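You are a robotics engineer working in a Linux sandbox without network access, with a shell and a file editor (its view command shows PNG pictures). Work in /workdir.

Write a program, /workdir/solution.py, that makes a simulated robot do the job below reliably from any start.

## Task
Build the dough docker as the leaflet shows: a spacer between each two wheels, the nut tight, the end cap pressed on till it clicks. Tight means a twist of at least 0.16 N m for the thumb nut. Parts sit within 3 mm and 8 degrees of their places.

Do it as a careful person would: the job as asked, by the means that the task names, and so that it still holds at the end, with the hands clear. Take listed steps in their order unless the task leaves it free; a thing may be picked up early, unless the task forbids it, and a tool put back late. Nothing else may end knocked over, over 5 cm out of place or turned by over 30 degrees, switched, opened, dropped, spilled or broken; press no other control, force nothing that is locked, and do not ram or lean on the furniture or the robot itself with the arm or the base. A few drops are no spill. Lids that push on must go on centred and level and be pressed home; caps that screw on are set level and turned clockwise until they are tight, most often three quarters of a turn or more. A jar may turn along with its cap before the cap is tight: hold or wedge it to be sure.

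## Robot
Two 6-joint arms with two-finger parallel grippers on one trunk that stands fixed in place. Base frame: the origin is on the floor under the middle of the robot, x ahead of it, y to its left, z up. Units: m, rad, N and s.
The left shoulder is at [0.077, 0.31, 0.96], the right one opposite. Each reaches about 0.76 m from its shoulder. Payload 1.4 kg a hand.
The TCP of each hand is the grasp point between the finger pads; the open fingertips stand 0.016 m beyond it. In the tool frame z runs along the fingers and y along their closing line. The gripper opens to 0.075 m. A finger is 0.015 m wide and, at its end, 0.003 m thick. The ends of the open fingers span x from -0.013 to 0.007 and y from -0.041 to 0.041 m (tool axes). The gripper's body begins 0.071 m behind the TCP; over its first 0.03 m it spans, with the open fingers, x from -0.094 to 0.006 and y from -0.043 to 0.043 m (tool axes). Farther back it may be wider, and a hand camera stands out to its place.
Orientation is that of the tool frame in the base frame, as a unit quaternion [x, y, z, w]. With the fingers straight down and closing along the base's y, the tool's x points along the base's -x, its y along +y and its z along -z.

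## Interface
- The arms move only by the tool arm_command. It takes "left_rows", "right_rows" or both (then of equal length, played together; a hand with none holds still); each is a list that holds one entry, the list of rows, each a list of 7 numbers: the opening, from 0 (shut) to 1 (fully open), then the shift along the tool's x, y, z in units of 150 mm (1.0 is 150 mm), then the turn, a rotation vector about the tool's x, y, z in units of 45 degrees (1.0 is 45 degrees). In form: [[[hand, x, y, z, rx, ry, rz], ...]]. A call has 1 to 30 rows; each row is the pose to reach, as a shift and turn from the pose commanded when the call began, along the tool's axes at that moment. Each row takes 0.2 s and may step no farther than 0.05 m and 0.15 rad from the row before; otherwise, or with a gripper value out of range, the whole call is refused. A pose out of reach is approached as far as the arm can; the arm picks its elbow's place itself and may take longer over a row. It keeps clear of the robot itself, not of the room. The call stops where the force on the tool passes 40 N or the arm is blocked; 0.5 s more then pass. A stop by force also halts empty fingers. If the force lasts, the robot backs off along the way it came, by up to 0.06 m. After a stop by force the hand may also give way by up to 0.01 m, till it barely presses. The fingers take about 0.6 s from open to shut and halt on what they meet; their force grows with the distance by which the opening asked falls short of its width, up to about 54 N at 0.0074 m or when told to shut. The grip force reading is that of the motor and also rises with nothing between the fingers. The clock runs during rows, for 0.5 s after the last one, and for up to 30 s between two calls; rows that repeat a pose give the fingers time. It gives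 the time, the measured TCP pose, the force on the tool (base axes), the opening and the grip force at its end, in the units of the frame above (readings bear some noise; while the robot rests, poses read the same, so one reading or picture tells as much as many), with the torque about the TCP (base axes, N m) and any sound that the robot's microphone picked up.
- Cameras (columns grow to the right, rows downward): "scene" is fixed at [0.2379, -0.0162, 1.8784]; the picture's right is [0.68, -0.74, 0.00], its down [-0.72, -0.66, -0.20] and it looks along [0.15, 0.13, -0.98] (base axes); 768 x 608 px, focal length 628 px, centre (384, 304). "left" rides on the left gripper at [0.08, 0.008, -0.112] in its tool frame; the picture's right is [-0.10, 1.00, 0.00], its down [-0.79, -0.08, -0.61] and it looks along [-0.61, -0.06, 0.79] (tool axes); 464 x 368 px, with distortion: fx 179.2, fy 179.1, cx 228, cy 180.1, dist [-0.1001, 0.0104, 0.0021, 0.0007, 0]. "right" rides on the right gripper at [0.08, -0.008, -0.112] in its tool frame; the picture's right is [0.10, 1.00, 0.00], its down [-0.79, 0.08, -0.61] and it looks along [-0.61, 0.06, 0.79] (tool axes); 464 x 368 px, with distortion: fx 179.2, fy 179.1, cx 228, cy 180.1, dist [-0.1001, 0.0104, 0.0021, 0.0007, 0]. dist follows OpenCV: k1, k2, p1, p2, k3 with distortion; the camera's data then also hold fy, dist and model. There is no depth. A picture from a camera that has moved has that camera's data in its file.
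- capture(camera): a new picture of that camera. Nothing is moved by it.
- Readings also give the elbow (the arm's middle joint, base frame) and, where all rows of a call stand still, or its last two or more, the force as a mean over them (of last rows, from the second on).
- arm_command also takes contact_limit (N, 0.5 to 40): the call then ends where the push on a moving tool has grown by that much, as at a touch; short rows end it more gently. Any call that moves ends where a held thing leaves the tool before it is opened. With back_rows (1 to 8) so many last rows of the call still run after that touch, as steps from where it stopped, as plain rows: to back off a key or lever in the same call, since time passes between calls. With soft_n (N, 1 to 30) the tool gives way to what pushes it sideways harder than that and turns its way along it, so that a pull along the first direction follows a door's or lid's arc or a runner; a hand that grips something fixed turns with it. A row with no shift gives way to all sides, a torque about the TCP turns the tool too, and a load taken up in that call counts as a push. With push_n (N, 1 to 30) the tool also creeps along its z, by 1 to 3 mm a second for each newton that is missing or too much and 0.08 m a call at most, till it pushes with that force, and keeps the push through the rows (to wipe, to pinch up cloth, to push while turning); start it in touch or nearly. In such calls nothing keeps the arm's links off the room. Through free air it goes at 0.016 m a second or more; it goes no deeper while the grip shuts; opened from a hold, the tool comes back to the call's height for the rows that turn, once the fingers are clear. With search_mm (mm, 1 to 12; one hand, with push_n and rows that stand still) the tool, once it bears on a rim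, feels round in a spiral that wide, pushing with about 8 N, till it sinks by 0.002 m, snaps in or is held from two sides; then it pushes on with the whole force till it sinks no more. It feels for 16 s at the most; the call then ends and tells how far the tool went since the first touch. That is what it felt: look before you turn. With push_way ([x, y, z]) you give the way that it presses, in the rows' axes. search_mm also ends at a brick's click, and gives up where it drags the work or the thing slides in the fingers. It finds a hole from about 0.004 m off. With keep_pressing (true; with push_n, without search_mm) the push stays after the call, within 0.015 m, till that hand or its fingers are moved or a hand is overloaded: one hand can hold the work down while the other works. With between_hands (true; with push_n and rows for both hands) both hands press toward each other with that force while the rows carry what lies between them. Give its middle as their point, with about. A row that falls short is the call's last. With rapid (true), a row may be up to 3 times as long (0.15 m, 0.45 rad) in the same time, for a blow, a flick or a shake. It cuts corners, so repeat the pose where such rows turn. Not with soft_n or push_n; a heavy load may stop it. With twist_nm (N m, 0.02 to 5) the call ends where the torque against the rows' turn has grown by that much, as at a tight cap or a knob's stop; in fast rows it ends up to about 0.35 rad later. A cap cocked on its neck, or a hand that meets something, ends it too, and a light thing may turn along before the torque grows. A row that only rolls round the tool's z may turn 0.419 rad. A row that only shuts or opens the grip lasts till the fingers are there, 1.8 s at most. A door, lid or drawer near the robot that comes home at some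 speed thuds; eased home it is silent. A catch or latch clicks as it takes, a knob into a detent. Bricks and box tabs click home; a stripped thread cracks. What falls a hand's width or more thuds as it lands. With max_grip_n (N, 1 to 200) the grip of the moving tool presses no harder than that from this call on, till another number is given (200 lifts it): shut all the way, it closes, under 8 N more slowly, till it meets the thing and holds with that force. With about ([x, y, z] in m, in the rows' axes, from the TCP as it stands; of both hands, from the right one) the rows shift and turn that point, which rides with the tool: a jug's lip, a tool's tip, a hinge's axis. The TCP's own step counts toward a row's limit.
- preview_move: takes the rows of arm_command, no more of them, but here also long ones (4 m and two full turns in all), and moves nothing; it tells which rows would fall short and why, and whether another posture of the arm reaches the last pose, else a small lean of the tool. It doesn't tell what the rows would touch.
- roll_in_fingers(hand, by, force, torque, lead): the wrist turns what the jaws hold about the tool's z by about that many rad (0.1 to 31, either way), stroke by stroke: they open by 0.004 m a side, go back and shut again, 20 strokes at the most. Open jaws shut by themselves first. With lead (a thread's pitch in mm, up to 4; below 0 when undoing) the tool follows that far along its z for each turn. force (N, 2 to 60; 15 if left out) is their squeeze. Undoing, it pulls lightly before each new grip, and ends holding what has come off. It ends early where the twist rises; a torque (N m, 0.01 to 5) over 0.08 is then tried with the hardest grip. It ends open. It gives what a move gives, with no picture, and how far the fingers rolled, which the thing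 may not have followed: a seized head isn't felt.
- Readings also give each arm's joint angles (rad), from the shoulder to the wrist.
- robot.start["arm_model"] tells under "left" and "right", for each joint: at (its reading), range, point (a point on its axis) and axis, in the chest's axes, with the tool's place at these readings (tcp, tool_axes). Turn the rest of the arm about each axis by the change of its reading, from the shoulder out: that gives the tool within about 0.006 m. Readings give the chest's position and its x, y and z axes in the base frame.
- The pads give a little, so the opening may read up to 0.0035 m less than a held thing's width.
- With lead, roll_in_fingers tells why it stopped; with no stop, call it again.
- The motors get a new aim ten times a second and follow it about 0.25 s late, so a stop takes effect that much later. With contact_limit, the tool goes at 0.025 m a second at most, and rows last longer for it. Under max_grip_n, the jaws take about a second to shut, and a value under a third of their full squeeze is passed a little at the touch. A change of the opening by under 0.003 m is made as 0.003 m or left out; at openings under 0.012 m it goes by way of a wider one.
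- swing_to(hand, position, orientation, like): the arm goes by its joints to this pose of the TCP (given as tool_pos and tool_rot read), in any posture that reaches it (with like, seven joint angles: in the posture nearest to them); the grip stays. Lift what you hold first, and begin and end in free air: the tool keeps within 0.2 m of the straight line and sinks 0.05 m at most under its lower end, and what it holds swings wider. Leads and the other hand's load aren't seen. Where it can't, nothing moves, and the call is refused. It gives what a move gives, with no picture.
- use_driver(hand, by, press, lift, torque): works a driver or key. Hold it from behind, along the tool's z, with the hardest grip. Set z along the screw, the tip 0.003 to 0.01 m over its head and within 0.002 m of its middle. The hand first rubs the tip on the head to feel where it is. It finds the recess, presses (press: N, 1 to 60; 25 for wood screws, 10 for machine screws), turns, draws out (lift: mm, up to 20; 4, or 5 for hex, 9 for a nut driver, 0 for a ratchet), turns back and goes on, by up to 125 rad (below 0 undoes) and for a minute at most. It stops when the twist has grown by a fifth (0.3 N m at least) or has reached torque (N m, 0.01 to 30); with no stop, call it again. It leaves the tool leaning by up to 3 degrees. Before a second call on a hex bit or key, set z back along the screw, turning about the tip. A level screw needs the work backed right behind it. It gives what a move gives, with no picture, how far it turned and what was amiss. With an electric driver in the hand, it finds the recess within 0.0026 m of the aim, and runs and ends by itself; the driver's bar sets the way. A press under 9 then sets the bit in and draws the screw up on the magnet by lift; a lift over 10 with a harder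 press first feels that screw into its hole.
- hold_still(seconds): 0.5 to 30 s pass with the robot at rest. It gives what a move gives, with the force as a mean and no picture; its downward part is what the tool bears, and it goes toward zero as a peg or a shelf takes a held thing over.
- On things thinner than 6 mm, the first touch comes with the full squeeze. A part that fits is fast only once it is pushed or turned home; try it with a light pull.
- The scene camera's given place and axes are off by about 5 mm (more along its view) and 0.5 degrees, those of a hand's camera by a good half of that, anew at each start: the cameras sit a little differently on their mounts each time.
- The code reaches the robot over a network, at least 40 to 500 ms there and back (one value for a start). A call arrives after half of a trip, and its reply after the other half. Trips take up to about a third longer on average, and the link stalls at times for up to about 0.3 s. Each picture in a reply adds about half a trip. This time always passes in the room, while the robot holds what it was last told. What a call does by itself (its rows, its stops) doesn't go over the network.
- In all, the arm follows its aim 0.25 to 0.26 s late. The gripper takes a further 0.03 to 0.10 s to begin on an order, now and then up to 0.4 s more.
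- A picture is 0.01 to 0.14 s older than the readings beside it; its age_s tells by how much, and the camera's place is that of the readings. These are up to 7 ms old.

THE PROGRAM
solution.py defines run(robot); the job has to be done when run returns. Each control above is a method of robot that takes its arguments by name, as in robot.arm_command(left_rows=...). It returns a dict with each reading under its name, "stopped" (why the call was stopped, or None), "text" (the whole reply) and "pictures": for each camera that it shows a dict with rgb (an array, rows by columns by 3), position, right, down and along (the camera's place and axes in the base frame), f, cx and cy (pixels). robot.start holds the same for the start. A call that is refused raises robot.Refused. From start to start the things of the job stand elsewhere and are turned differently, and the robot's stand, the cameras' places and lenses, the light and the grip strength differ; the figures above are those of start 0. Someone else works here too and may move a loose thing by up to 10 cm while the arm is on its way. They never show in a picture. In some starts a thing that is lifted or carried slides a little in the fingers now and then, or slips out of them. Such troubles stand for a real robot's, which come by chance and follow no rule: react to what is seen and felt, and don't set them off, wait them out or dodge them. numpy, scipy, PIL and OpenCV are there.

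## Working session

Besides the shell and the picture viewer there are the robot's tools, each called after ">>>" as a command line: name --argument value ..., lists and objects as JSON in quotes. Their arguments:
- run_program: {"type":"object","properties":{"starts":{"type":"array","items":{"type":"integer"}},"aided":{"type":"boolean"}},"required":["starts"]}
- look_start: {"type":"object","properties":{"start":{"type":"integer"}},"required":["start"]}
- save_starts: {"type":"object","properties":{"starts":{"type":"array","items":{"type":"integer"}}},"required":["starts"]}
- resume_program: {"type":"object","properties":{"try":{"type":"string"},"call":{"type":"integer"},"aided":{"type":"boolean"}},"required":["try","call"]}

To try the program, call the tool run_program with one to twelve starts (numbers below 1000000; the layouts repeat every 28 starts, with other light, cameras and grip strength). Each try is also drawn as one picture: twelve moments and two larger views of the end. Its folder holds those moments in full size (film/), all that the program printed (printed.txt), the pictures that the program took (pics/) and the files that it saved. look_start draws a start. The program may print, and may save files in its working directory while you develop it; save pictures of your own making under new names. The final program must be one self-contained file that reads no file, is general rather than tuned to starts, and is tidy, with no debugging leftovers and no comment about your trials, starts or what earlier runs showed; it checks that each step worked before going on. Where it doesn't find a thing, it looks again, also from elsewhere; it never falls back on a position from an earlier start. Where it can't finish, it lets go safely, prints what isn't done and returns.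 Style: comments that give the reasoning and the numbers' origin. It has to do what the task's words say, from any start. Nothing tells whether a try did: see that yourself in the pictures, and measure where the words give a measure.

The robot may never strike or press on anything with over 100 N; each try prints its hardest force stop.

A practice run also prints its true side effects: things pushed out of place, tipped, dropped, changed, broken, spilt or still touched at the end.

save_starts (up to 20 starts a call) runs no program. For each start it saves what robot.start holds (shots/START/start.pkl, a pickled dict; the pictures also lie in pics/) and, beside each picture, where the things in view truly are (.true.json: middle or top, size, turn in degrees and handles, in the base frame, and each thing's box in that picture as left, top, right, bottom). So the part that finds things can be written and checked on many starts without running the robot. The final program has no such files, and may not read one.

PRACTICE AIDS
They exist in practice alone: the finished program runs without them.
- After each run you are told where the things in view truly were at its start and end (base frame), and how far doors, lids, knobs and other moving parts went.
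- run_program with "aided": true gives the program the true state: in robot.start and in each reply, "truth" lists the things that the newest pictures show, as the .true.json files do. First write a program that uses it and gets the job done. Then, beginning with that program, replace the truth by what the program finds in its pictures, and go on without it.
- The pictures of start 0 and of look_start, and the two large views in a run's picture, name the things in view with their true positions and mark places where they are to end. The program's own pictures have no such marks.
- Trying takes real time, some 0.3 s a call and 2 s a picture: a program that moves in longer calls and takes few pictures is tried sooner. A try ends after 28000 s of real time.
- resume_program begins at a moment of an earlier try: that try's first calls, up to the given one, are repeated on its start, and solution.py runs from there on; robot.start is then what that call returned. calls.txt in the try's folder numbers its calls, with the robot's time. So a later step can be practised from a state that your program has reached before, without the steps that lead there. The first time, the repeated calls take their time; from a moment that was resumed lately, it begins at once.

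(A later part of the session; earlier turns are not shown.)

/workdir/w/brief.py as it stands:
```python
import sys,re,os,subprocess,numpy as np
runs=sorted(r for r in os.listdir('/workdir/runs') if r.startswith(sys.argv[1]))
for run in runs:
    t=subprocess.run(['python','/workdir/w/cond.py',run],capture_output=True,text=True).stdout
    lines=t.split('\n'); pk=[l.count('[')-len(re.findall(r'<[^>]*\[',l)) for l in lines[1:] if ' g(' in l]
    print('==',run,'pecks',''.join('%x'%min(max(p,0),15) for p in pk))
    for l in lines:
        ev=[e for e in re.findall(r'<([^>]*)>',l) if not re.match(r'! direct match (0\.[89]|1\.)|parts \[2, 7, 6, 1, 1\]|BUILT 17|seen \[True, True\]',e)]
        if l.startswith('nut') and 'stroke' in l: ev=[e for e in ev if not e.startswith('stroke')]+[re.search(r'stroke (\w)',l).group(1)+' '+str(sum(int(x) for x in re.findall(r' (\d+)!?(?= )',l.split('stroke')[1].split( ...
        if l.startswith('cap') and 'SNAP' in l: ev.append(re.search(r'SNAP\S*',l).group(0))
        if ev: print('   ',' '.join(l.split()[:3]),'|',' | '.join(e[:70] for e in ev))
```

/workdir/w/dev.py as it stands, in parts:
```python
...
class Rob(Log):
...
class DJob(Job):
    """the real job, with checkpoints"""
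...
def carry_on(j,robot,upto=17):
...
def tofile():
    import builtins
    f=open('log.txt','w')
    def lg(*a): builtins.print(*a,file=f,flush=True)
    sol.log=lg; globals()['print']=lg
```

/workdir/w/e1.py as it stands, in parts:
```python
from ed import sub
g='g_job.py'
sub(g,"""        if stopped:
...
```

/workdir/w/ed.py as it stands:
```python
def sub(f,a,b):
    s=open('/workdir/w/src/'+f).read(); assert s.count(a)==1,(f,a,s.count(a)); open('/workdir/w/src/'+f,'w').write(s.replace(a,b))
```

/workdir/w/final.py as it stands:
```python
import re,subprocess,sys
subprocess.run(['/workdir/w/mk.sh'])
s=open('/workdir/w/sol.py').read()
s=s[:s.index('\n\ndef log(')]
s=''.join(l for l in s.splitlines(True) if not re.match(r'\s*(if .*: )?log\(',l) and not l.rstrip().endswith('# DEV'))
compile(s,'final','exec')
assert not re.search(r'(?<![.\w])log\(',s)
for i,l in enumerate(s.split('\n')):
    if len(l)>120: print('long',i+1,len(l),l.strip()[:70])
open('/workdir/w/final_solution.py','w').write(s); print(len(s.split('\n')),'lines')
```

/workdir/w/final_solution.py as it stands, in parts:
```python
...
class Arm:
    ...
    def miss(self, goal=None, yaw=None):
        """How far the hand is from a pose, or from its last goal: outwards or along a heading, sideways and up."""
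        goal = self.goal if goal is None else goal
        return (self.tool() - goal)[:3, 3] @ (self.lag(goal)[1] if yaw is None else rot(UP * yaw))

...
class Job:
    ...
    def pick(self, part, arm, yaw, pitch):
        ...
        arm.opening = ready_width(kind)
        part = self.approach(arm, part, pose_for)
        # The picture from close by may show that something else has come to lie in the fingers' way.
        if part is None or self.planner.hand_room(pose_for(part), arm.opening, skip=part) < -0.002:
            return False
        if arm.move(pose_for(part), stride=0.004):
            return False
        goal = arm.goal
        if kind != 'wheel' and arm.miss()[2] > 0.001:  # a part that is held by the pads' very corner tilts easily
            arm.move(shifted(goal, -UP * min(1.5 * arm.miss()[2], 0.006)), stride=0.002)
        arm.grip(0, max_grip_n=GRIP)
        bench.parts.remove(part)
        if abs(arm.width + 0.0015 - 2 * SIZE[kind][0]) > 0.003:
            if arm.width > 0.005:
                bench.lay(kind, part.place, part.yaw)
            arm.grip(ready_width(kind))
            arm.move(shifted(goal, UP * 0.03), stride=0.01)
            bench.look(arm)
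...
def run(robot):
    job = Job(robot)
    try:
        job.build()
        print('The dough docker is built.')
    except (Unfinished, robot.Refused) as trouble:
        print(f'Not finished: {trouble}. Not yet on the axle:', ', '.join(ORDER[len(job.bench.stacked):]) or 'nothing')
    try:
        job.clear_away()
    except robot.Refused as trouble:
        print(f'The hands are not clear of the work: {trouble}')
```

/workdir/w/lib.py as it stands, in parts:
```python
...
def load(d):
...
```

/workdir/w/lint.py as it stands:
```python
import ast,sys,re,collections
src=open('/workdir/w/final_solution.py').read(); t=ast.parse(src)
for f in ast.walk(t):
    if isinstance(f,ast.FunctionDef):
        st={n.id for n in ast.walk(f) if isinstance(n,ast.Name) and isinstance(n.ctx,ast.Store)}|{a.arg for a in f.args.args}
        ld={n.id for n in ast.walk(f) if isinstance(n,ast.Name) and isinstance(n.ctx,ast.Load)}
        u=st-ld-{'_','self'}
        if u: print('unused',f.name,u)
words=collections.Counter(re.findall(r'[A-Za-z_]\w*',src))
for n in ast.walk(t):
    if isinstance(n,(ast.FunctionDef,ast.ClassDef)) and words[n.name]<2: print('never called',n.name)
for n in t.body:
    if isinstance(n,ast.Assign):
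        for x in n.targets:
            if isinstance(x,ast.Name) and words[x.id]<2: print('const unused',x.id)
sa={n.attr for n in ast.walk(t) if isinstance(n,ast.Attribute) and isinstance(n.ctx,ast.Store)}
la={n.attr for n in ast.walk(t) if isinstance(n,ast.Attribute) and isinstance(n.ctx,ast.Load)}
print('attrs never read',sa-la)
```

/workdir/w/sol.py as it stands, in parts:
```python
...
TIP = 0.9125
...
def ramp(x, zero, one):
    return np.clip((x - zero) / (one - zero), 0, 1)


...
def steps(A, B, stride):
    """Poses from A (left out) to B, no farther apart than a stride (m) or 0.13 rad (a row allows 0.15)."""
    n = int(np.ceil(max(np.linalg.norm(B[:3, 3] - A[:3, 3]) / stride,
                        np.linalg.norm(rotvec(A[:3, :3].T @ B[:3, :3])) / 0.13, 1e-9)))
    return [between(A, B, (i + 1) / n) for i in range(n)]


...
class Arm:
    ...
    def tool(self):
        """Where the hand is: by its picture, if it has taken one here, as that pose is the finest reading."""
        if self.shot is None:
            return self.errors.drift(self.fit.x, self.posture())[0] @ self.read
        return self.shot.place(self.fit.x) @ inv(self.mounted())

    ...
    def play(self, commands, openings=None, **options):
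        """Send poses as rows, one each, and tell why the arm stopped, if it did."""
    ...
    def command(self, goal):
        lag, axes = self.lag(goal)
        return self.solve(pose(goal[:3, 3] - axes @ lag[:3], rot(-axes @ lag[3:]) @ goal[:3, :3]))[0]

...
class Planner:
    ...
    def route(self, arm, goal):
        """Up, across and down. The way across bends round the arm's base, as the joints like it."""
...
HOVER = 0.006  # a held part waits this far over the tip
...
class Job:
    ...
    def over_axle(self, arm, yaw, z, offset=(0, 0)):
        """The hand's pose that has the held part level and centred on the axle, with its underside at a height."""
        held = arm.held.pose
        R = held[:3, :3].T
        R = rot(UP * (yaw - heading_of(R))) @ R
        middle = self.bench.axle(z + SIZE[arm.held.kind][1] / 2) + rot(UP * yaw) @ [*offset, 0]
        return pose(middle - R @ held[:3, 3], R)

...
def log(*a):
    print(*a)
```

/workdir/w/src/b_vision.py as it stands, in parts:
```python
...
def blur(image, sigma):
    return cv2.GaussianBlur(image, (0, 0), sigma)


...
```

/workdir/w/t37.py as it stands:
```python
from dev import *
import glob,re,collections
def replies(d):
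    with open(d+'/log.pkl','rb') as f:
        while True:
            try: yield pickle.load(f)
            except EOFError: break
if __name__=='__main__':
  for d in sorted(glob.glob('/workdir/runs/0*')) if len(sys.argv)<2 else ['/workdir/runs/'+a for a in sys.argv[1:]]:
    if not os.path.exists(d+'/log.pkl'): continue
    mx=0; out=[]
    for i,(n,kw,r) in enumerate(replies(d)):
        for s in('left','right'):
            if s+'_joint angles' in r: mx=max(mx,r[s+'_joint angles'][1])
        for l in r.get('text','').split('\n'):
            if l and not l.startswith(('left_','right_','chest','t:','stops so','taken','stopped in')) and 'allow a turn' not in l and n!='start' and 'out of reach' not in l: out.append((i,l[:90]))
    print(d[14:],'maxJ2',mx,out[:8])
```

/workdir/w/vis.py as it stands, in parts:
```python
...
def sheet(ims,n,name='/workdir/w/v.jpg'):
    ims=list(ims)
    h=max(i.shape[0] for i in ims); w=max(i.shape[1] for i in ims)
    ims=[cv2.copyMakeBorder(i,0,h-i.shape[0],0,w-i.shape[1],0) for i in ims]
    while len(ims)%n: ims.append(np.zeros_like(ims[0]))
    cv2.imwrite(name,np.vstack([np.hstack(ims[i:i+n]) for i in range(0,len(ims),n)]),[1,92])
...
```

View /workdir/runs/029_start49/film.png

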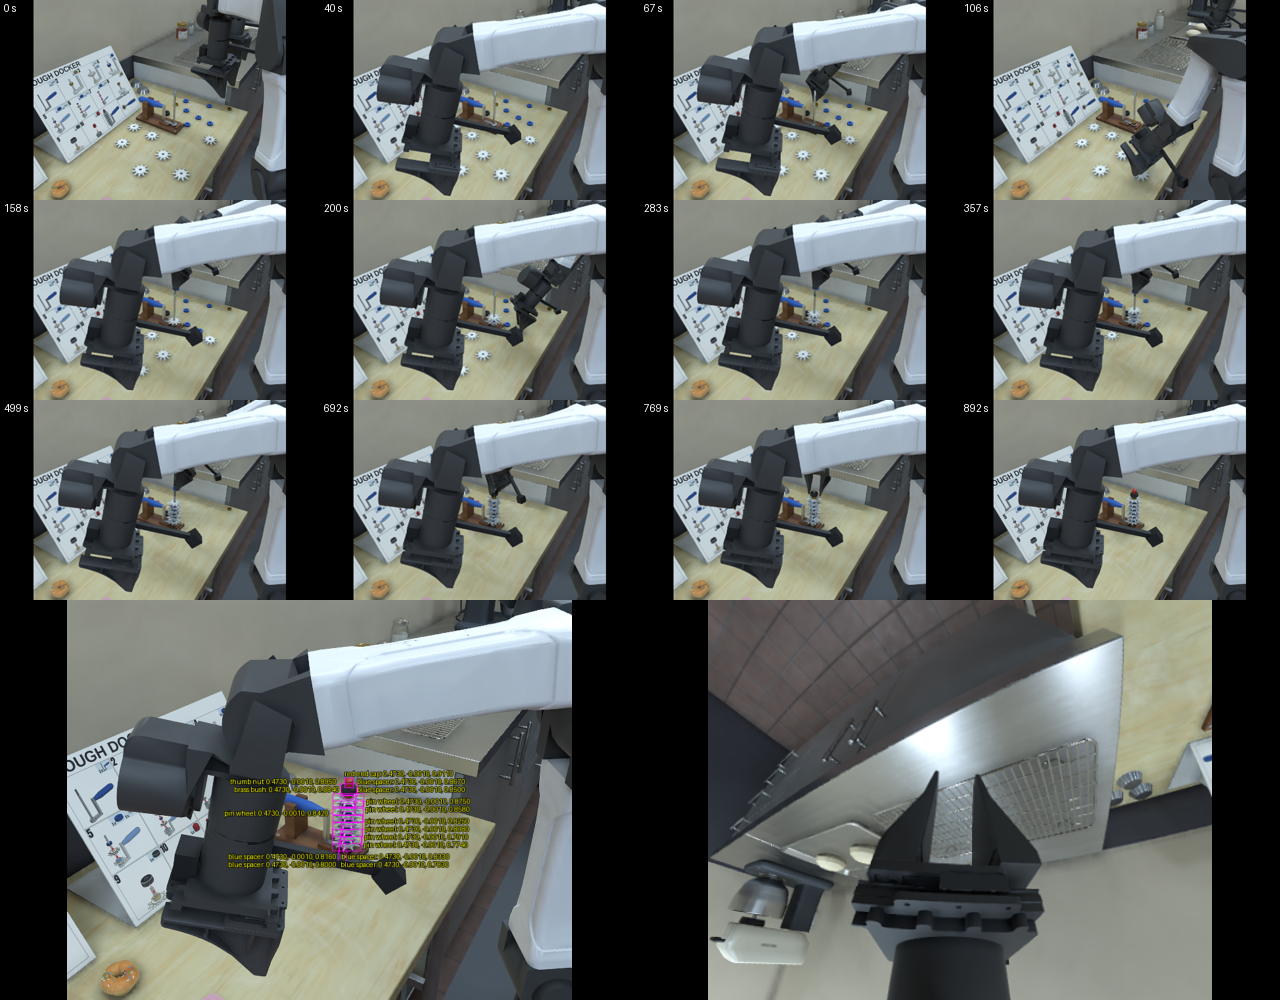

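```bash
cd /workdir/w; grep -h "^CK" ../runs/029_start48/log.txt | tr '\n' ' '; echo; grep -h "^CK" ../runs/029_start55/log.txt | tr '\n' ' '; cat >> dev.py <<'E'

class DropJob(DJob):
    """practice only: opens the fingers once on the way to the axle, to exercise the recovery"""
    todo={}
    def thread_on(s,arm,yaw,doubt):
        share=s.todo.pop(len(s.bench.stacked),None)
        if share is not None:
            goal=s.over_axle(arm,yaw,TIP+HOVER+0.016); cmds=[arm.commanded]
            for g in s.planner.route(arm,goal): cmds+=steps(cmds[-1],arm.command(g),0.03)
            k=max(1,int(share*(len(cmds)-1))); cmds=cmds[1:k+1]+[cmds[k]]*6
            arm.goal=goal
            arm.play(cmds,[0]*k+[arm.held.width+0.02]*3+[0]*3)
            print('! forced drop',arm.held.kind,arm.tool()[:3,3],arm.sounds)
        return DJob.thread_on(s,arm,yaw,doubt)
E
cat > ../solution.py <<'E'
import sys; sys.path.insert(0,'/workdir/w')
from dev import *
def run(robot):
    tofile()
    DropJob.todo={0:0.3,1:0.7,2:0.6,4:0.2,5:0.3,6:0.8,14:0.6,15:0.5,16:0.4}
    carry_on(DropJob(Rob(robot)),robot)
E
```

```text
CK s0 call 30 CK s1 call 46 CK s2 call 68 CK s3 call 87 CK s4 call 103 CK s5 call 121 CK s6 call 136 CK s7 call 152 CK s8 call 169 CK s9 call 183 CK s10 call 201 CK s11 call 217 CK s12 call 231 CK s13 call 251 CK s14 call 266 CK s15 call 283 CK s16 call 296 CK tight call 374 CK s17 call 394 
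CK s0 call 30 CK s1 call 48 CK s2 call 68 CK s3 call 83 CK s4 call 97 CK s5 call 113 CK s6 call 135 CK s7 call 151 CK s8 call 168 CK s9 call 185 CK s10 call 198 CK s11 call 213 CK s12 call 231 CK s13 call 245 CK s14 call 259 CK s15 call 273 CK s16 call 286 CK tight call 364 CK s17 call 387 
```

>>> run_program --starts '[48,55,53]'

```text
start 48: the program ran to its end; ended at 941 s after 506 calls; force stops 0; side effects: none; picture: runs/030_start48/film.png
truly, at the start (base frame, m): brass bush middle [0.387, -0.058, 0.744], turned 26.0 degrees; pin wheel middle [0.599, 0.126, 0.744], turned -56.0 degrees; blue spacer middle [0.535, -0.182, 0.744], turned -57.0 degrees; pin wheel middle [0.5, 0.134, 0.744], turned -46.0 degrees; blue spacer middle [0.447, -0.142, 0.744], turned -19.0 degrees; pin wheel middle [0.564, 0.028, 0.744], turned -10.0 degrees; blue spacer middle [0.473, -0.212, 0.744], turned -27.0 degrees; pin wheel middle [0.472, 0.227, 0.744], turned 16.0 degrees; blue spacer middle [0.391, -0.184, 0.744], turned 39.0 degrees; pin wheel middle [0.471, 0.043, 0.744], turned 28.0 degrees; blue spacer middle [0.369, -0.265, 0.744], turned 91.0 degrees; pin wheel middle [0.347, 0.153, 0.744], turned 45.0 degrees; blue spacer middle [0.33, -0.158, 0.744], turned 87.0 degrees; pin wheel middle [0.341, 0.033, 0.744], turned 85.0 degrees; brass bush middle [0.461, -0.266, 0.744], turned 2.0 degrees; thumb nut middle [0.582, -0.113, 0.746], turned -25.0 degrees
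truly, at the end (base frame, m): pin wheel middle [0.471, -0.051, 0.842], turned -76.0 degrees; blue spacer middle [0.472, -0.052, 0.85], turned -40.0 degrees; pin wheel middle [0.472, -0.052, 0.825], turned -80.0 degrees; pin wheel middle [0.472, -0.052, 0.875], turned -5.0 degrees; pin wheel middle [0.472, -0.052, 0.774], turned -5.0 degrees; pin wheel middle [0.472, -0.052, 0.808], turned 32.0 degrees; pin wheel middle [0.472, -0.052, 0.858], turned 23.0 degrees; blue spacer middle [0.472, -0.052, 0.867], turned -127.0 degrees; pin wheel middle [0.472, -0.051, 0.791], turned 178.0 degrees; brass bush middle [0.472, -0.052, 0.884], turned 30.0 degrees; thumb nut middle [0.472, -0.051, 0.895], turned -73.0 degrees; red end cap middle [0.472, -0.051, 0.911], turned 38.0 degrees; cooling rack middle [0.54, -0.58, 0.879], turned -90.0 degrees; pink box lid middle [0.418, 0.464, 0.741], turned to 0.0 degrees (shut 90.0, open 0.0); pink box lid flap middle [0.418, 0.367, 0.741], turned to 0.0 degrees (shut 90.0, open 0.0); pink box left lid wing middle [0.51, 0.461, 0.741], turned to 0.0 degrees (shut 90.0, open 0.0)
truly, parts that move: pink box right lid wing turns from 90 (shut) to 0 (open) degrees: 0 at the start, 0 to 0 on the way, 0 at the end; pink box lid flap turns from 90 (shut) to 0 (open) degrees: 0 at the start, 0 to 0 on the way, 0 at the end; pink box lid turns from 90 (shut) to 0 (open) degrees: 0 at the start, 0 to 0 on the way, 0 at the end; pink box right back ear turns from 90 (shut) to 0 (open) degrees: 0 at the start, 0 to 0 on the way, 0 at the end; pink box left lid wing turns from 90 (shut) to 0 (open) degrees: 0 at the start, 0 to 0 on the way, 0 at the end

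start 55: the program ran to its end; ended at 1316 s after 583 calls; force stops 0; side effects: none; picture: runs/030_start55/film.png
truly, at the start (base frame, m): brass bush middle [0.334, -0.256, 0.744], turned -56.0 degrees; pin wheel middle [0.591, 0.078, 0.744], turned -97.0 degrees; blue spacer middle [0.574, -0.163, 0.744], turned -59.0 degrees; pin wheel middle [0.521, 0.183, 0.744], turned -48.0 degrees; blue spacer middle [0.504, -0.174, 0.744], turned -165.0 degrees; pin wheel middle [0.505, 0.05, 0.744], turned -25.0 degrees; blue spacer middle [0.466, -0.248, 0.744], turned 12.0 degrees; pin wheel middle [0.432, 0.224, 0.744], turned 0.0 degrees; blue spacer middle [0.457, -0.167, 0.744], turned 7.0 degrees; pin wheel middle [0.415, 0.069, 0.744], turned 20.0 degrees; blue spacer middle [0.337, -0.207, 0.744], turned 52.0 degrees; pin wheel middle [0.332, 0.164, 0.744], turned 21.0 degrees; blue spacer middle [0.37, -0.144, 0.744], turned 43.0 degrees; pin wheel middle [0.357, -0.059, 0.744], turned -139.0 degrees; brass bush middle [0.416, -0.27, 0.744], turned -81.0 degrees; thumb nut middle [0.465, -0.108, 0.746], turned -7.0 degrees
truly, at the end (base frame, m): pin wheel middle [0.471, -0.052, 0.842], turned -115.0 degrees; pin wheel middle [0.47, -0.051, 0.808], turned -73.0 degrees; pin wheel middle [0.47, -0.052, 0.825], turned -44.0 degrees; pin wheel middle [0.47, -0.052, 0.791], turned -44.0 degrees; blue spacer middle [0.477, -0.31, 0.744], turned -40.0 degrees; pin wheel middle [0.415, 0.069, 0.744], turned 20.0 degrees; pin wheel middle [0.412, 0.069, 0.753], turned 10.0 degrees; blue spacer middle [0.471, -0.052, 0.85], turned 49.0 degrees; pin wheel middle [0.47, -0.052, 0.775], turned -155.0 degrees; brass bush middle [0.411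, -0.273, 0.744], turned -81.0 degrees; thumb nut middle [0.465, -0.108, 0.746], turned -7.0 degrees; red end cap middle [0.592, -0.21, 0.747], turned 22.0 degrees; pink box right lid wing middle [0.326, 0.461, 0.741], turned to 0.0 degrees (shut 90.0, open 0.0); cooling rack middle [0.54, -0.58, 0.879], turned -90.0 degrees; pink box lid middle [0.418, 0.464, 0.741], turned to 0.0 degrees (shut 90.0, open 0.0); pink box lid flap middle [0.418, 0.367, 0.741], turned to 0.0 degrees (shut 90.0, open 0.0)
truly, parts that move: pink box right lid wing turns from 90 (shut) to 0 (open) degrees: 0 at the start, 0 to 0 on the way, 0 at the end; pink box lid flap turns from 90 (shut) to 0 (open) degrees: 0 at the start, 0 to 0 on the way, 0 at the end; pink box right back ear turns from 90 (shut) to 0 (open) degrees: 0 at the start, 0 to 0 on the way, 0 at the end; pink box lid turns from 90 (shut) to 0 (open) degrees: 0 at the start, 0 to 0 on the way, 0 at the end; pink box back wall turns from 90 (shut) to 0 (open) degrees: -0 at the start, -0 to -0 on the way, -0 at the end; pink box left lid wing turns from 90 (shut) to 0 (open) degrees: 0 at the start, 0 to 0 on the way, 0 at the end

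start 53: the program ran to its end; ended at 1055 s after 521 calls; force stops 1, the hardest at 40 N; side effects: none; picture: runs/030_start53/film.png
truly, at the start (base frame, m): brass bush middle [0.527, -0.056, 0.744], turned -114.0 degrees; pin wheel middle [0.598, 0.144, 0.744], turned -85.0 degrees; blue spacer middle [0.507, -0.152, 0.744], turned -72.0 degrees; pin wheel middle [0.513, 0.214, 0.744], turned -49.0 degrees; blue spacer middle [0.5, -0.102, 0.744], turned -54.0 degrees; pin wheel middle [0.514, 0.113, 0.744], turned -14.0 degrees; blue spacer middle [0.436, -0.222, 0.744], turned 13.0 degrees; pin wheel middle [0.421, 0.214, 0.744], turned -5.0 degrees; blue spacer middle [0.424, -0.149, 0.744], turned -3.0 degrees; pin wheel middle [0.419, 0.11, 0.744], turned 0.0 degrees; blue spacer middle [0.305, -0.165, 0.744], turned -3.0 degrees; pin wheel middle [0.415, 0.303, 0.744], turned 39.0 degrees; blue spacer middle [0.306, -0.109, 0.744], turned 30.0 degrees; pin wheel middle [0.4, 0.013, 0.744], turned 85.0 degrees; brass bush middle [0.317, 0.0, 0.744], turned 149.0 degrees; thumb nut middle [0.601, -0.084, 0.746], turned -30.0 degrees
truly, at the end (base frame, m): pin wheel middle [0.473, 0.0, 0.825], turned -108.0 degrees; pin wheel middle [0.473, -0.001, 0.808], turned -72.0 degrees; pin wheel middle [0.473, 0.0, 0.842], turned 0.0 degrees; pin wheel middle [0.473, 0.0, 0.774], turned -36.0 degrees; pin wheel middle [0.473, -0.001, 0.791], turned -3.0 degrees; pin wheel middle [0.473, -0.001, 0.858], turned -2.0 degrees; blue spacer middle [0.473, 0.0, 0.867], turned -147.0 degrees; pin wheel middle [0.473, 0.0, 0.875], turned 72.0 degrees; thumb nut middle [0.473, -0.001, 0.895], turned -13.0 degrees; red end cap middle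 [0.473, -0.001, 0.911], turned -17.0 degrees; pink box right lid wing middle [0.326, 0.511, 0.741], turned to 0.0 degrees (shut 90.0, open 0.0); cooling rack middle [0.54, -0.53, 0.879], turned -90.0 degrees; pink box lid flap middle [0.418, 0.417, 0.741], turned to 0.0 degrees (shut 90.0, open 0.0); pink box lid middle [0.418, 0.514, 0.741], turned to 0.0 degrees (shut 90.0, open 0.0); pink box back wall middle [0.418, 0.616, 0.741], turned to -0.0 degrees (shut 90.0, open 0.0); pink box left lid wing middle [0.51, 0.511, 0.741], turned to 0.0 degrees (shut 90.0, open 0.0)
truly, parts that move: pink box right lid wing turns from 90 (shut) to 0 (open) degrees: 0 at the start, 0 to 0 on the way, 0 at the end; pink box lid flap turns from 90 (shut) to 0 (open) degrees: 0 at the start, 0 to 0 on the way, 0 at the end; pink box lid turns from 90 (shut) to 0 (open) degrees: 0 at the start, 0 to 0 on the way, 0 at the end; pink box back wall turns from 90 (shut) to 0 (open) degrees: -0 at the start, -0 to -0 on the way, -0 at the end; pink box right back ear turns from 90 (shut) to 0 (open) degrees: 0 at the start, 0 to 0 on the way, 0 at the end; pink box left lid wing turns from 90 (shut) to 0 (open) degrees: 0 at the start, 0 to 0 on the way, 0 at the end
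```

```bash
cd /workdir/w; python3 brief.py 030 | cut -c1-420; grep -n "stopped" ../runs/030_start53/log.txt | cut -c1-200; python3 t37.py 030_start53 030_start55 030_start48 | cut -c1-250 | head -30
```

```text
== 030_start48 pecks 01010110301011111111010101
    bush r p35 | ! forced drop bush [ 0.45 -0.27  0.9 ] thud | lost 0.0 t: 62.5
    wheel l p35 | bad width 0.0434
    wheel r p35 | ! forced drop wheel [ 0.41 -0.01  0.95] thud | lost 0.0007 t: 128.8
    spacer r p35 | ! forced drop spacer [ 0.35 -0.15  0.95] thud | lost 0.0 t: 182.1
    spacer r p35 | ! forced drop spacer [ 0.36 -0.15  0.83] | lost 0.0 t: 258.8
    wheel l p35 | ! forced drop wheel [0.5  0.13 0.89] | lost 0.0007 t: 315.3
    spacer r p35 | ! forced drop spacer [ 0.43 -0.09  0.95] thud | lost 0.0 t: 362.0
    bush r p35 | ! forced drop bush [ 0.47 -0.2   0.95] thud | lost 0.0 t: 610.5
    nut r p40 | ! forced drop nut [ 0.58 -0.12  0.95] thud | lost 0.0 t: 649.6
    nut r p40 | r 2165 137! 12!
    cap r p35 | ! forced drop cap [ 0.62 -0.19  0.95] thud | lost 0.0 t: 902.1
    cap r p35 | SNAP9.6
== 030_start53 pecks 01010110101011111111020101
    bush l p35 | ! forced drop bush [0.32 0.01 0.86] | lost 0.0 t: 75.1
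    wheel l p35 | ! forced drop wheel [0.48 0.14 0.96] thud | lost 0.0 t: 132.2
    spacer r p35 | ! forced drop spacer [ 0.35 -0.08  0.96] thud | lost 0.0 t: 232.6
    spacer r p35 | ! forced drop spacer [ 0.35 -0.08  0.83] | lost 0.0 t: 320.7
    wheel l p35 | ! forced drop wheel [0.51 0.22 0.9 ] thud | lost 0.0 t: 371.1
    spacer r p35 | ! forced drop spacer [ 0.43 -0.03  0.95] thud | lost 0.0 t: 432.6
    bush r p44 | ! forced drop bush [ 0.52 -0.06  0.95] thud | lost 0.0 t: 689.4
    nut r p35 | ! forced drop nut [ 0.57 -0.1   0.95] thud | lost 0.0 t: 746.0
    nut r p35 | r 2162 108! 6!
    cap r p52 | ! forced drop cap [ 0.69 -0.12  0.95] thud | lost 0.0 t: 1009.5
    cap r p44 | SNAP7.2
== 030_start55 pecks 01010110101011121
    bush r p35 | ! forced drop bush [ 0.4  -0.27  0.9 ] thud | lost 0.0 t: 66.9
    wheel l p35 | ! forced drop wheel [0.41 0.07 0.96] thud | lost 0.0 t: 121.9
    spacer r p35 | ! forced drop spacer [ 0.39 -0.16  0.95] | lost 0.0 t: 224.7
    spacer r p35 | ! forced drop spacer [ 0.45 -0.17  0.84] | lost 0.0 t: 322.9
    wheel l p35 | ! forced drop wheel [0.51 0.19 0.89] thud | lost 0.0 t: 373.3
    spacer r p35 | ! forced drop spacer [ 0.46 -0.1   0.95] | lost 0.0 t: 480.2
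    spacer l p35 | ! direct match 0.76
    wheel r p35 | ! direct match 0.62 | ! direct match 0.64 | bad width 0.0534
    wheel l p35 | ! direct match 0.69 | ! struck off | ! no plan wheel []
    wheel l p35 | ! direct match 0.67 | ! struck off | ! no plan wheel [] | drag wheel [0.41 0.07 0.74] right [-59.58 139.43  15.96] [0.04 0.   0. | ! direct match 0.62 | ! struck off | ! no plan wheel [] | drag wheel [0.41 0.07 0.74] left [ 47.28 158.61  -6.22] [0.04 0.   0.  | ! direct match 0.63 | ! struck off | ! no plan wheel [] | drag wheel [0.41 0.07 0.74] right [-65.29 152.61   8.6 ] [0.04 0.   0. | ! direct 
655:turn 108 w 29.0 [ 2.46 -1.69 -1.67] [ 0.06  0.06 -0.13] stopped in row 15 (right hand): the torque grew by the amount asked; the commanded pose is now the measured one 
660:turn 6 w 28.3 [-0.46 -0.78  0.41] [ 0.03 -0.02 -0.38] stopped in row 3 (right hand): the torque grew by the amount asked; the commanded pose is now the measured one 
030_start53 maxJ2 1.426 [(68, 'heard: thud'), (115, 'heard: thud'), (190, 'heard: thud'), (221, 'heard: thud'), (353, 'heard: thud'), (385, 'heard: thud'), (496, 'heard: thud'), (516, 'heard: snap')]
030_start55 maxJ2 1.025 [(37, 'heard: thud'), (65, 'heard: thud'), (185, 'heard: thud')]
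030_start48 maxJ2 1.176 [(38, 'heard: thud'), (73, 'heard: thud'), (102, 'heard: thud'), (203, 'heard: thud'), (355, 'heard: thud'), (379, 'heard: thud'), (481, 'heard: thud'), (501, 'heard: snap')]
```

```bash
cd /workdir/w; cat > t57.py <<'E'
from dev import *
L=load('/workdir/runs/'+sys.argv[1])
for i,(n,kw,r) in enumerate(L):
    if r.get('stopped') and 'torque grew' not in r['stopped']:
        print(i,n,r['t'],r['stopped'])
        for k in range(i-3,i+3):
            q=L[k][2]; print('  ',k,L[k][0],[ (a,len(b[0])) if a.endswith('rows') else (a,b) for a,b in L[k][1].items() if a.endswith('rows') or a=='camera'],q['t'],'L',q['left_tool_pos'],q['left_force'],'R',q['right_tool_pos'],q['right_force'],q['right_joint angles'])
E
python3 t57.py 030_start53; tail -32 ../runs/030_start53/log.txt | cut -c1-160
```

```text
122 arm_command 246.5 stopped in row 1 (right hand): the force on the tool passed its limit at 40 N (the readings are from after the stop); the commanded pose is now the measured one
right_elbow: [0.2989, -0.23, 1.091]
right joints allow a turn about the tool's z of: [2.094, -1.92]
chest position: [0.0001, -0.0, 0.9599]
chest axes: [[1.0, 0.0, 0.0], [0.0, 1.0, 0.0], [0.0, 0.0, 1.0]]
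heard: thud
stops so far: 1, the hardest at 40 N
--- cap right [ 0.69 -0.12  0.75] [16.06 44.   35.67] t 1013.9
over [ 0.25 -1.68  0.52]
down [0.7  0.65 1.04]
deeper [1.48 0.82 1.18]
grasp off [2.84 1.65 0.76] width 14.9
held px [-0.37  0.43] score 0.93
held [ 2.65 -0.24  9.16]
   top nut 0.90
   rod 0.73 of 0.68
   rod 0.78 of 1.59
hover [ 0.03 -0.1   1.06] off [-0.05  0.23  1.06] axle [478.28  -0.1 ]
peck [-2.87  0.6 ] [ 1.08 -0.47  0.48]
press [0. 0. 0.] [1.4 1.3 2.7] 
press [1.6  0.29 0.05] [-1.  -1.1  3.1] 
press [ 1.46  1.72 -0.03] [3.4 4.1 5.4] 
press [ 2.4   1.58 -0.1 ] [-4.5 -3.5  2.5] 
press [ 0.75  3.95 -0.37] [-2.9 -1.7  5.2] 
press [ 2.49  2.81 -1.02] [-1.6  0.4  6.3] 
press [ 2.37  3.04 -1.16] [-3.8 -1.   7.6] 
press [ 2.83  2.93 -1.61] [-6.7 -1.3  7.2] snap
   top cap 0.93
   rod -0.88 of 0.95
   rod -1.82 of 1.74
   top cap 0.93
CK s17 call 520
BUILT 17Traceback (most recent call last):
  File "/workdir/w/t57.py", line 7, in <module>
    q=L[k][2]; print('  ',k,L[k][0],[ (a,len(b[0])) if a.endswith('rows') else (a,b) for a,b in L[k][1].items() if a.endswith('rows') or a=='camera'],q['t'],'L',q['left_tool_pos'],q['left_force'],'R',q['right_tool_pos'],q['right_force'],q['right_joint angles'])
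                                                                                                                                                      ~^^^^^
KeyError: 't'
```

```bash
cd /workdir/w; cat > t57.py <<'E'
from dev import *
L=load('/workdir/runs/'+sys.argv[1])
for i,(n,kw,r) in enumerate(L):
    if r.get('stopped') and 'torque grew' not in r['stopped']:
        print(i,n,r['t'],r['stopped'])
        for k in range(i-7,i+3):
            q=L[k][2]
            if 't' in q: print('  ',k,L[k][0],[ (a,len(b[0]),np.round(b[0][-1],3)) for a,b in L[k][1].items() if a.endswith('rows')],q['t'],'R',q['right_tool_pos'],q['right_force'],q['right_grip_width'],q['right_joint angles'])
E
python3 t57.py 030_start53; grep -n -A22 "forced drop spacer \[ 0.35 -0.08  0.96" ../runs/030_start53/log.txt | grep -v "^[0-9]*-\(left\|right\|chest\)" | cut -c1-160;  awk '/^--- spacer/{n++} n==2' ../runs/030_start53/log.txt | head -12
```

```text
122 arm_command 246.5 stopped in row 1 (right hand): the force on the tool passed its limit at 40 N (the readings are from after the stop); the commanded pose is now the measured one
   115 arm_command [('right_rows', 14, array([ 0.  , -0.97, -0.12, -0.78,  0.01, -0.  ,  0.01]))] 232.6 R [0.3529, -0.0852, 0.9547] [-0.9, -0.5, -0.8] 0.0 [0.646, -0.003, 0.0, 1.993, 0.569, 1.581, -0.063]
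   116 arm_command [('right_rows', 16, array([ 0.  ,  1.44, -1.77, -1.23,  0.62,  0.48,  1.45]))] 236.6 R [0.3053, -0.4669, 0.9998] [-1.9, 0.9, -1.5] 0.0 [-0.569, 0.059, 0.0, 1.672, 1.19, 1.607, -0.049]
   118 arm_command [('right_rows', 20, array([ 0.47,  1.32,  1.77,  1.22, -0.54, -0.48, -1.27]))] 242.3 R [0.3032, -0.1682, 0.7682] [0.0, -0.3, 1.2] 0.035 [0.515, 0.188, 0.0, 2.742, -0.377, 1.588, -0.049]
   120 arm_command [('right_rows', 5, array([0.47, 0.07, 0.01, 0.09, 0.  , 0.01, 0.  ]))] 244.4 R [0.2998, -0.1699, 0.7528] [-2.2, -2.0, 6.4] 0.035 [0.517, 0.269, 0.0, 2.754, -0.457, 1.592, -0.049]
   121 arm_command [('right_rows', 1, array([ 0.47,  0.01,  0.  ,  0.01,  0.  ,  0.  , -0.  ]))] 245.3 R [0.2999, -0.1701, 0.7527] [-5.1, -3.5, 14.8] 0.035 [0.515, 0.271, 0.0, 2.754, -0.459, 1.59, -0.047]
   122 arm_command [('right_rows', 2, array([0., 0., 0., 0., 0., 0., 0.]))] 246.5 R [0.3036, -0.1686, 0.753] [2.0, 0.7, 0.3] 0.023 [0.515, 0.279, 0.0, 2.754, -0.485, 1.59, -0.047]
   124 arm_command [('right_rows', 3, array([ 0.  , -0.07, -0.01, -0.13,  0.  ,  0.02,  0.  ]))] 248.2 R [0.2987, -0.1711, 0.7729] [-0.2, -1.5, -0.7] 0.023 [0.518, 0.15, 0.0, 2.738, -0.316, 1.597, -0.044]
126:! forced drop spacer [ 0.35 -0.08  0.96] thud
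127-lost 0.0 t: 232.6
--- spacer right [ 0.31 -0.16  0.74] [28.34 35.   35.67] t 236.6
over [ 0.26  0.22 -0.45]
down [-3.02 -0.4   1.32]
deeper [-3.04 -0.28  1.23]
grasp off [0.77 0.25 1.33] width 23.0
held px [-0.12  1.37] score 0.80
held [ 2.71  0.   13.52]
   rod 0.89 of 0.64
   rod 0.01 of 0.81
hover [-0.02  1.48  4.99] off [-0.18  2.02  4.99] axle [478.45  -0.41]
   rod -0.17 of 0.45
   rod 0.76 of 0.86
```

```bash
cd /workdir/w; cat > t58.py <<'E'
from dev import *
import os
rows=[]
for run in sorted(os.listdir('/workdir/runs')):
    if not run.startswith(tuple(sys.argv[1:])): continue
    try: L=load('/workdir/runs/'+run)
    except Exception: continue
    for i,(n,kw,r) in enumerate(L):
        if kw.get('max_grip_n')==45 if isinstance(kw,dict) else False:
            s='left' if 'left_rows' in kw else 'right'
            a,b=L[i-2],L[i-1]
            deeper=a[0]=='arm_command' and len(b[1][s+'_rows'][0])<=3
            q=b[2]
            rows.append((run,i,deeper,q[s+'_force'][2],r[s+'_force'][2],a[2][s+'_force'][2] if deeper else np.nan,(a[2][s+'_tool_pos'][2]-q[s+'_tool_pos'][2])*1000 if deeper else np.nan,q[s+'_joint angles'][3],r[s+'_grip_width']))
print(len(rows),sum(r[2] for r in rows))
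f=np.array([r[3] for r in rows]); print('fz before grip pct',np.percentile(f,[5,50,90,95,99,100]))
for r in sorted(rows,key=lambda r:-r[3])[:25]: print(r[0],r[1],r[2],np.array(r[3:]))
E
python3 t58.py 025 026 029 030
```

```text
584 79
fz before grip pct [ 0.3   2.    4.5   5.79  8.43 14.8 ]
030_start53 122 True [14.8   0.3   6.4   0.1   2.75  0.02]
030_start53 46 True [11.6   4.6   5.8   0.1   2.28  0.02]
030_start48 152 False [10.6   3.2    nan   nan  2.69  0.02]
029_start55 73 False [10.   10.3    nan   nan  2.75  0.02]
030_start53 36 True [9.5  4.   6.9  0.   2.24 0.02]
030_start48 111 True [8.6  3.1  5.6  0.2  2.65 0.02]
029_start53 38 True [8.4  5.2  4.8  0.1  2.24 0.02]
029_start55 101 False [8.3  3.4   nan  nan 2.52 0.02]
026_start13 92 False [8.   2.9   nan  nan 2.48 0.02]
025_start16 82 False [7.8  4.2   nan  nan 2.52 0.02]
025_start10 80 True [7.6  5.4  6.1  0.   2.61 0.02]
030_start53 162 True [7.6  3.3  7.   0.   2.35 0.02]
026_start1 114 False [7.   2.3   nan  nan 2.52 0.02]
030_start55 43 False [7.   4.5   nan  nan 2.72 0.02]
029_start58 74 False [6.9  3.2   nan  nan 2.6  0.02]
030_start48 143 False [6.9  3.3   nan  nan 2.51 0.02]
025_start5 175 False [6.7  2.7   nan  nan 2.38 0.02]
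026_start14 37 False [6.6  2.2   nan  nan 2.54 0.02]
029_start49 137 False [6.6  2.4   nan  nan 2.36 0.02]
030_start48 99 False [6.4  1.    nan  nan 2.67 0.02]
025_start10 153 True [6.3  3.3  5.   0.1  2.29 0.02]
029_start55 35 True [6.3  6.1  4.6  0.2  2.48 0.02]
026_start15 74 False [6.2  3.7   nan  nan 2.56 0.02]
029_start54 284 False [6.2  3.4   nan  nan 2.75 0.02]
025_start7 34 False [6.1  1.6   nan  nan 2.42 0.02]
```

```bash
cd /workdir/w; cat > t59.py <<'E'
from dev import *
import os
def cen(p):
    im=np.log(blur(p['rgb'].astype('f4'),0.6)+8); b=im[...,2]-im[...,1]; r=im[...,0]-im[...,1]
    m=ramp(b,0.15,0.4)*ramp(r,-0.08,-0.16)
    w=np.zeros_like(m); w[125:178,205:258]=1; m=m*w
    n,lab,st,c=cv2.connectedComponentsWithStats((m>0.5).astype('u1'))
    if n<2: return None
    k=1+st[1:,4].argmax(); return np.r_[c[k],st[k,4]]
for run in sorted(os.listdir('/workdir/runs')):
    if not run.startswith(tuple(sys.argv[1:])): continue
    L=load('/workdir/runs/'+run); out=[]
    for i,(n,kw,r) in enumerate(L):
        if isinstance(kw,dict) and kw.get('max_grip_n')==45:
            s='left' if 'left_rows' in kw else 'right'
            if abs(r[s+'_grip_width']-0.0228)>0.0015: continue
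            pics=[L[k][2]['pictures'][s] for k in range(i+1,i+6) if L[k][0]=='capture' and s in L[k][2]['pictures']]
            if len(pics)<2: continue
            a,b=cen(pics[0]),cen(pics[1])
            if a is not None and b is not None: out.append('%+.1f,%+.1f'%tuple((b-a)[:2]))
    print(run,' '.join(out))
E
python3 t59.py 025 026 029; cat > t60.py <<'E'
exec(open('t58.py').read().split("print(len(rows)")[0])
d=np.array([r[5:7] for r in rows if r[2]])
for lo,hi in ((-9,2),(2,3),(3,4),(4,4.5),(4.5,5),(5,20)):
    m=(d[:,0]>=lo)&(d[:,0]<hi); print(lo,hi,m.sum(),np.sort(d[m,1]))
E
python3 t60.py 025 026 029 030
```

```text
025_start10 -0.9,+0.8 -0.2,-2.4 +0.4,-2.6 -0.1,-2.3 -0.4,-3.7 -0.1,-3.4
025_start12 -1.0,+0.3 -0.4,-0.7 +0.4,+0.1 +0.2,-0.6 -0.2,-3.1 +1.6,-0.4
025_start16 -6.1,+0.4 -3.1,+0.4 +0.2,-0.4 -0.7,+0.3 -3.0,+0.3 +0.5,-3.3
025_start2 
025_start3 +0.1,-0.0 +0.4,-0.1 +0.3,-0.0 +0.1,-0.1 +0.1,-0.3 -14.2,+0.8 +1.1,-0.6
025_start5 -1.6,-2.1 -1.6,-1.2 -4.8,-1.3 -1.3,-3.1 -0.8,-3.1 -1.5,-2.4
025_start6 +0.0,-0.0 +1.7,+0.0 -0.3,+0.1 +1.1,-2.9 -0.1,-1.7 +1.1,-0.4
025_start7 -1.8,+1.7 +0.1,-1.7 -0.1,-1.4 -0.6,-1.0 +0.0,-1.0 +0.1,-0.8
025_start8 -0.3,+0.9 -0.3,-1.7 -0.7,-0.6 +0.8,-2.6 +0.1,-1.7 +0.8,-3.3
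025_start9 +0.1,-0.1 +0.3,-0.5 -0.3,-0.2 -0.4,-0.1 +0.2,-0.4 +0.2,-0.1
026_start0 +6.9,+27.2 -2.3,+0.3 -0.0,+0.1 -0.2,-2.5 +0.3,-0.3 +0.4,-0.5
026_start1 +0.7,-2.4 -11.7,+28.0 +0.6,-1.8 -0.0,+0.1 -1.2,+0.3 +1.8,-3.2
026_start11 -0.5,-0.0 +0.4,-0.3 -0.9,+1.6 +0.3,-1.3 +0.1,+0.5 +0.8,-1.4 +0.3,+0.4
026_start13 -0.5,+2.0 -1.0,-0.2 -0.2,-0.2 +0.3,-0.7 +1.3,-1.1 +0.1,+0.3
026_start14 +0.2,-0.2 +0.1,+0.1 -0.3,-0.1 -0.1,-1.2 -0.7,+0.1 -0.0,+0.4
026_start15 -1.3,+1.4 -1.8,+2.0 -2.3,-1.9 -0.3,-1.4 +0.3,-0.6 +0.9,-0.1
026_start17 +0.3,+0.0 +0.3,-0.6 -0.3,-1.7 +0.1,+0.3 -0.4,-2.0 +0.3,-0.2
026_start18 -3.1,-3.0 -0.3,-1.5 -1.2,-6.8 -2.5,-3.2 -0.8,+0.8 +0.7,-1.5
026_start2 -3.7,+0.6 +0.5,-0.3 -2.7,-0.2 +0.1,-0.2 +0.1,-2.3 -1.0,-1.0
026_start4 -0.4,-0.0 -0.1,+0.1 +0.1,-2.1 -0.6,-0.8 +0.2,-0.4 +1.1,-1.7
029_start47 -4.6,+0.3 -3.4,+1.5 -3.1,+1.5 -2.0,+1.4 -2.0,-1.6 +0.1,-2.5
029_start48 -2.0,-0.1 +0.6,-3.2 -0.9,-0.2 -1.2,-0.7 +1.2,-2.9 -0.4,+0.8
029_start49 -0.7,-0.8 -0.2,-0.7 -1.0,-0.6 -2.5,+2.1 -0.9,-0.0 +0.2,-3.1
029_start50 -1.1,-2.7 -2.5,-1.3 -1.3,-2.1 -1.0,-3.5 +1.4,+0.0 -2.4,-2.1
029_start51 -2.9,+1.4 -3.4,-0.3 -1.3,+2.0 -0.8,-1.1 -1.1,-0.6 +0.8,-0.4
029_start52 +0.3,-2.0 -1.3,+0.0 -0.3,-0.4 +1.3,-2.3 +0.1,-1.6 -0.3,+0.1
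029_start53 -1.2,+2.2 -1.5,-0.1 +0.8,-3.4 -0.1,-3.4 +0.1,+0.0 +0.9,-0.2
029_start54 -1.9,+0.1 +0.4,+1.4 -0.2,+0.4 +0.7,-3.1 +1.5,-2.7 +1.1,-1.8
029_start55 -2.2,-2.5 -1.0,-1.5 -1.2,-1.8 -1.5,-1.5 -0.1,-2.2 +0.8,-3.6
029_start58 +0.0,-3.4 +0.0,-0.1 -1.0,+0.1 +0.9,-3.1 -1.0,-0.9 +1.8,-3.4
-9 2 35 [-0.6 -0.1  0.   0.1  0.1  0.2  0.2  0.3  0.3  0.3  0.4  0.4  0.6  0.6  0.9  1.1  1.4  1.5  1.5  1.7  1.7  2.   2.1  2.2  2.2  2.2  2.3  2.4  3.   3.8  4.   4.3  4.5  5.3  5.5]
2 3 23 [-0.2 -0.1  0.   0.   0.   0.   0.1  0.1  0.1  0.1  0.1  0.1  0.2  0.2  0.3  0.3  0.3  0.4  0.4  1.5  1.6  1.7  2.1]
3 4 7 [-0.1  0.   0.   0.1  0.1  0.1  0.3]
4 4.5 3 [0.  0.  0.1]
4.5 5 4 [0.  0.  0.1 0.2]
5 20 7 [0.  0.  0.  0.1 0.1 0.1 0.2]
```

```bash
cd /workdir/w; cat > t61.py <<'E'
from dev import *
ims=[]
for run,which in (('025_start16',0),('025_start3',5),('026_start18',2),('029_start47',0),('029_start50',3),('029_start55',5),('025_start10',4),('026_start1',1)):
    L=load('/workdir/runs/'+run); out=[]
    for i,(n,kw,r) in enumerate(L):
        if isinstance(kw,dict) and kw.get('max_grip_n')==45:
            s='left' if 'left_rows' in kw else 'right'
            if abs(r[s+'_grip_width']-0.0228)>0.0015: continue
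            pics=[L[k][2]['pictures'][s] for k in range(i+1,i+6) if L[k][0]=='capture' and s in L[k][2]['pictures']]
            if len(pics)>=2: out.append(pics[:2])
    for p in out[which]:
        im=cv2.resize(p['rgb'][120:185,195:270,::-1],None,fx=4,fy=4,interpolation=cv2.INTER_CUBIC)
        for y in range(0,260,40): cv2.line(im,(0,y),(8,y),(0,0,255))
        cv2.putText(im,run,(10,14),0,0.45,(0,0,255),1); ims.append(im)
sheet(ims,4)
E
python3 t61.py
```

```text
(no output)
```

View /workdir/w/v.jpg

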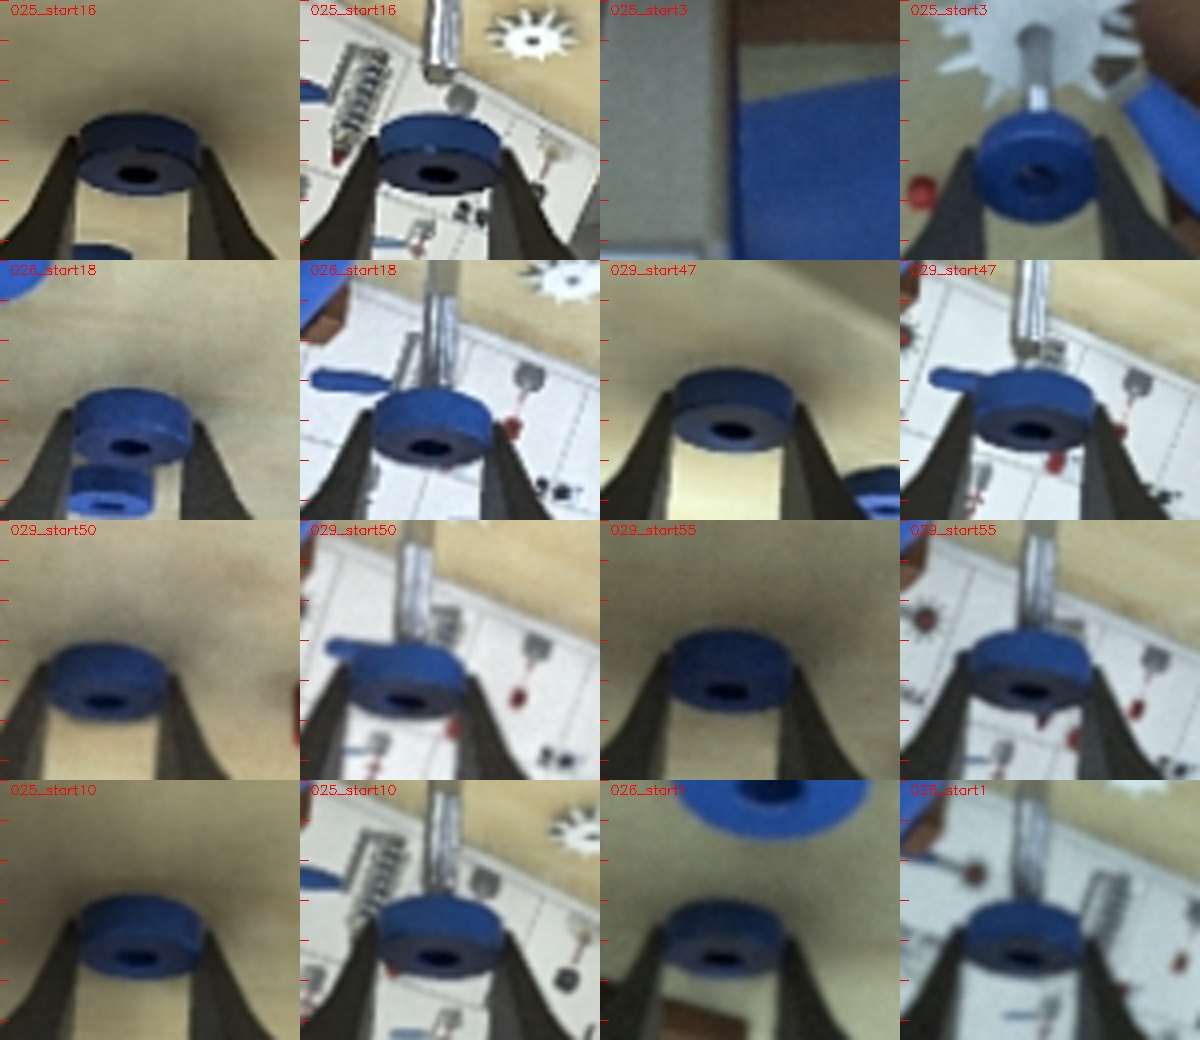

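```bash
cd /workdir/w; sed -n '120,124p' ../runs/030_start53/calls.txt | cut -c1-300; ls ../runs/030_start53 | head; cat > e3.py <<'E'
from ed import sub
sub('g_job.py',"""        if kind != 'wheel' and arm.miss()[2] > 0.001:  # a part that is held by the pads' very corner tilts easily
""","""        # A part that is held by the pads' very corner tilts easily. From 3.5 N on the fingers are on the table already.
        if kind != 'wheel' and arm.miss()[2] > 0.001 and arm.force[2] < 3.5:
""")
sub('g_job.py',"""    except (Unfinished, robot.Refused) as trouble:
        print(f'Not""","""    except Exception as trouble:  # whatever has gone wrong, the hands still have to let go
        print(f'Not""")
E
python3 e3.py; python3 final.py; python3 lint.py; tail -45 final_solution.py
```

```text
120 244.4 s arm_command
121 245.3 s arm_command
122 246.5 s arm_command
123 246.7 s capture
124 248.2 s arm_command
calls.txt
film
film.png
log.pkl
log.txt
pics
printed.txt
solution.py
1781 lines
attrs never read set()
                stops = stops + 1 if turned < 0.6 else 1
            arm.goal = arm.tool()
            self.let_go(arm, 'nut')
            bench.unsettle()
            if stops == 2:
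                break
        else:
            raise Unfinished('the nut did not become tight')
        bench.tops[-1] = SEAT + height
        seen = [bench.top_is_there(look_from(yaw), arm) for yaw in (yaws[len(yaws) // 6], yaws[len(yaws) * 2 // 3])]
        if seen == [False, False]:
            raise Unfinished('the nut binds before it is down on the stack')

    # The whole of it

    def build(self):
        self.survey()
        for kind in ORDER:
            self.add(kind)
            if kind == 'nut':
                self.tighten()

    def clear_away(self):
        """Let go of what is still held, where it can't fall, and take the hands out of the way."""
        arm = self.busy
        if arm:
            if self.holds(arm) and not arm.on_axle:
                self.put_back(arm)
            elif arm.on_axle:
                arm.goal = arm.tool()
                self.let_go(arm, arm.held.kind if arm.held else 'nut')
            self.park(arm)


def run(robot):
    job = Job(robot)
    try:
        job.build()
        print('The dough docker is built.')
    except Exception as trouble:  # whatever has gone wrong, the hands still have to let go
        print(f'Not finished: {trouble}. Not yet on the axle:', ', '.join(ORDER[len(job.bench.stacked):]) or 'nothing')
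    try:
        job.clear_away()
    except robot.Refused as trouble:
        print(f'The hands are not clear of the work: {trouble}')
```

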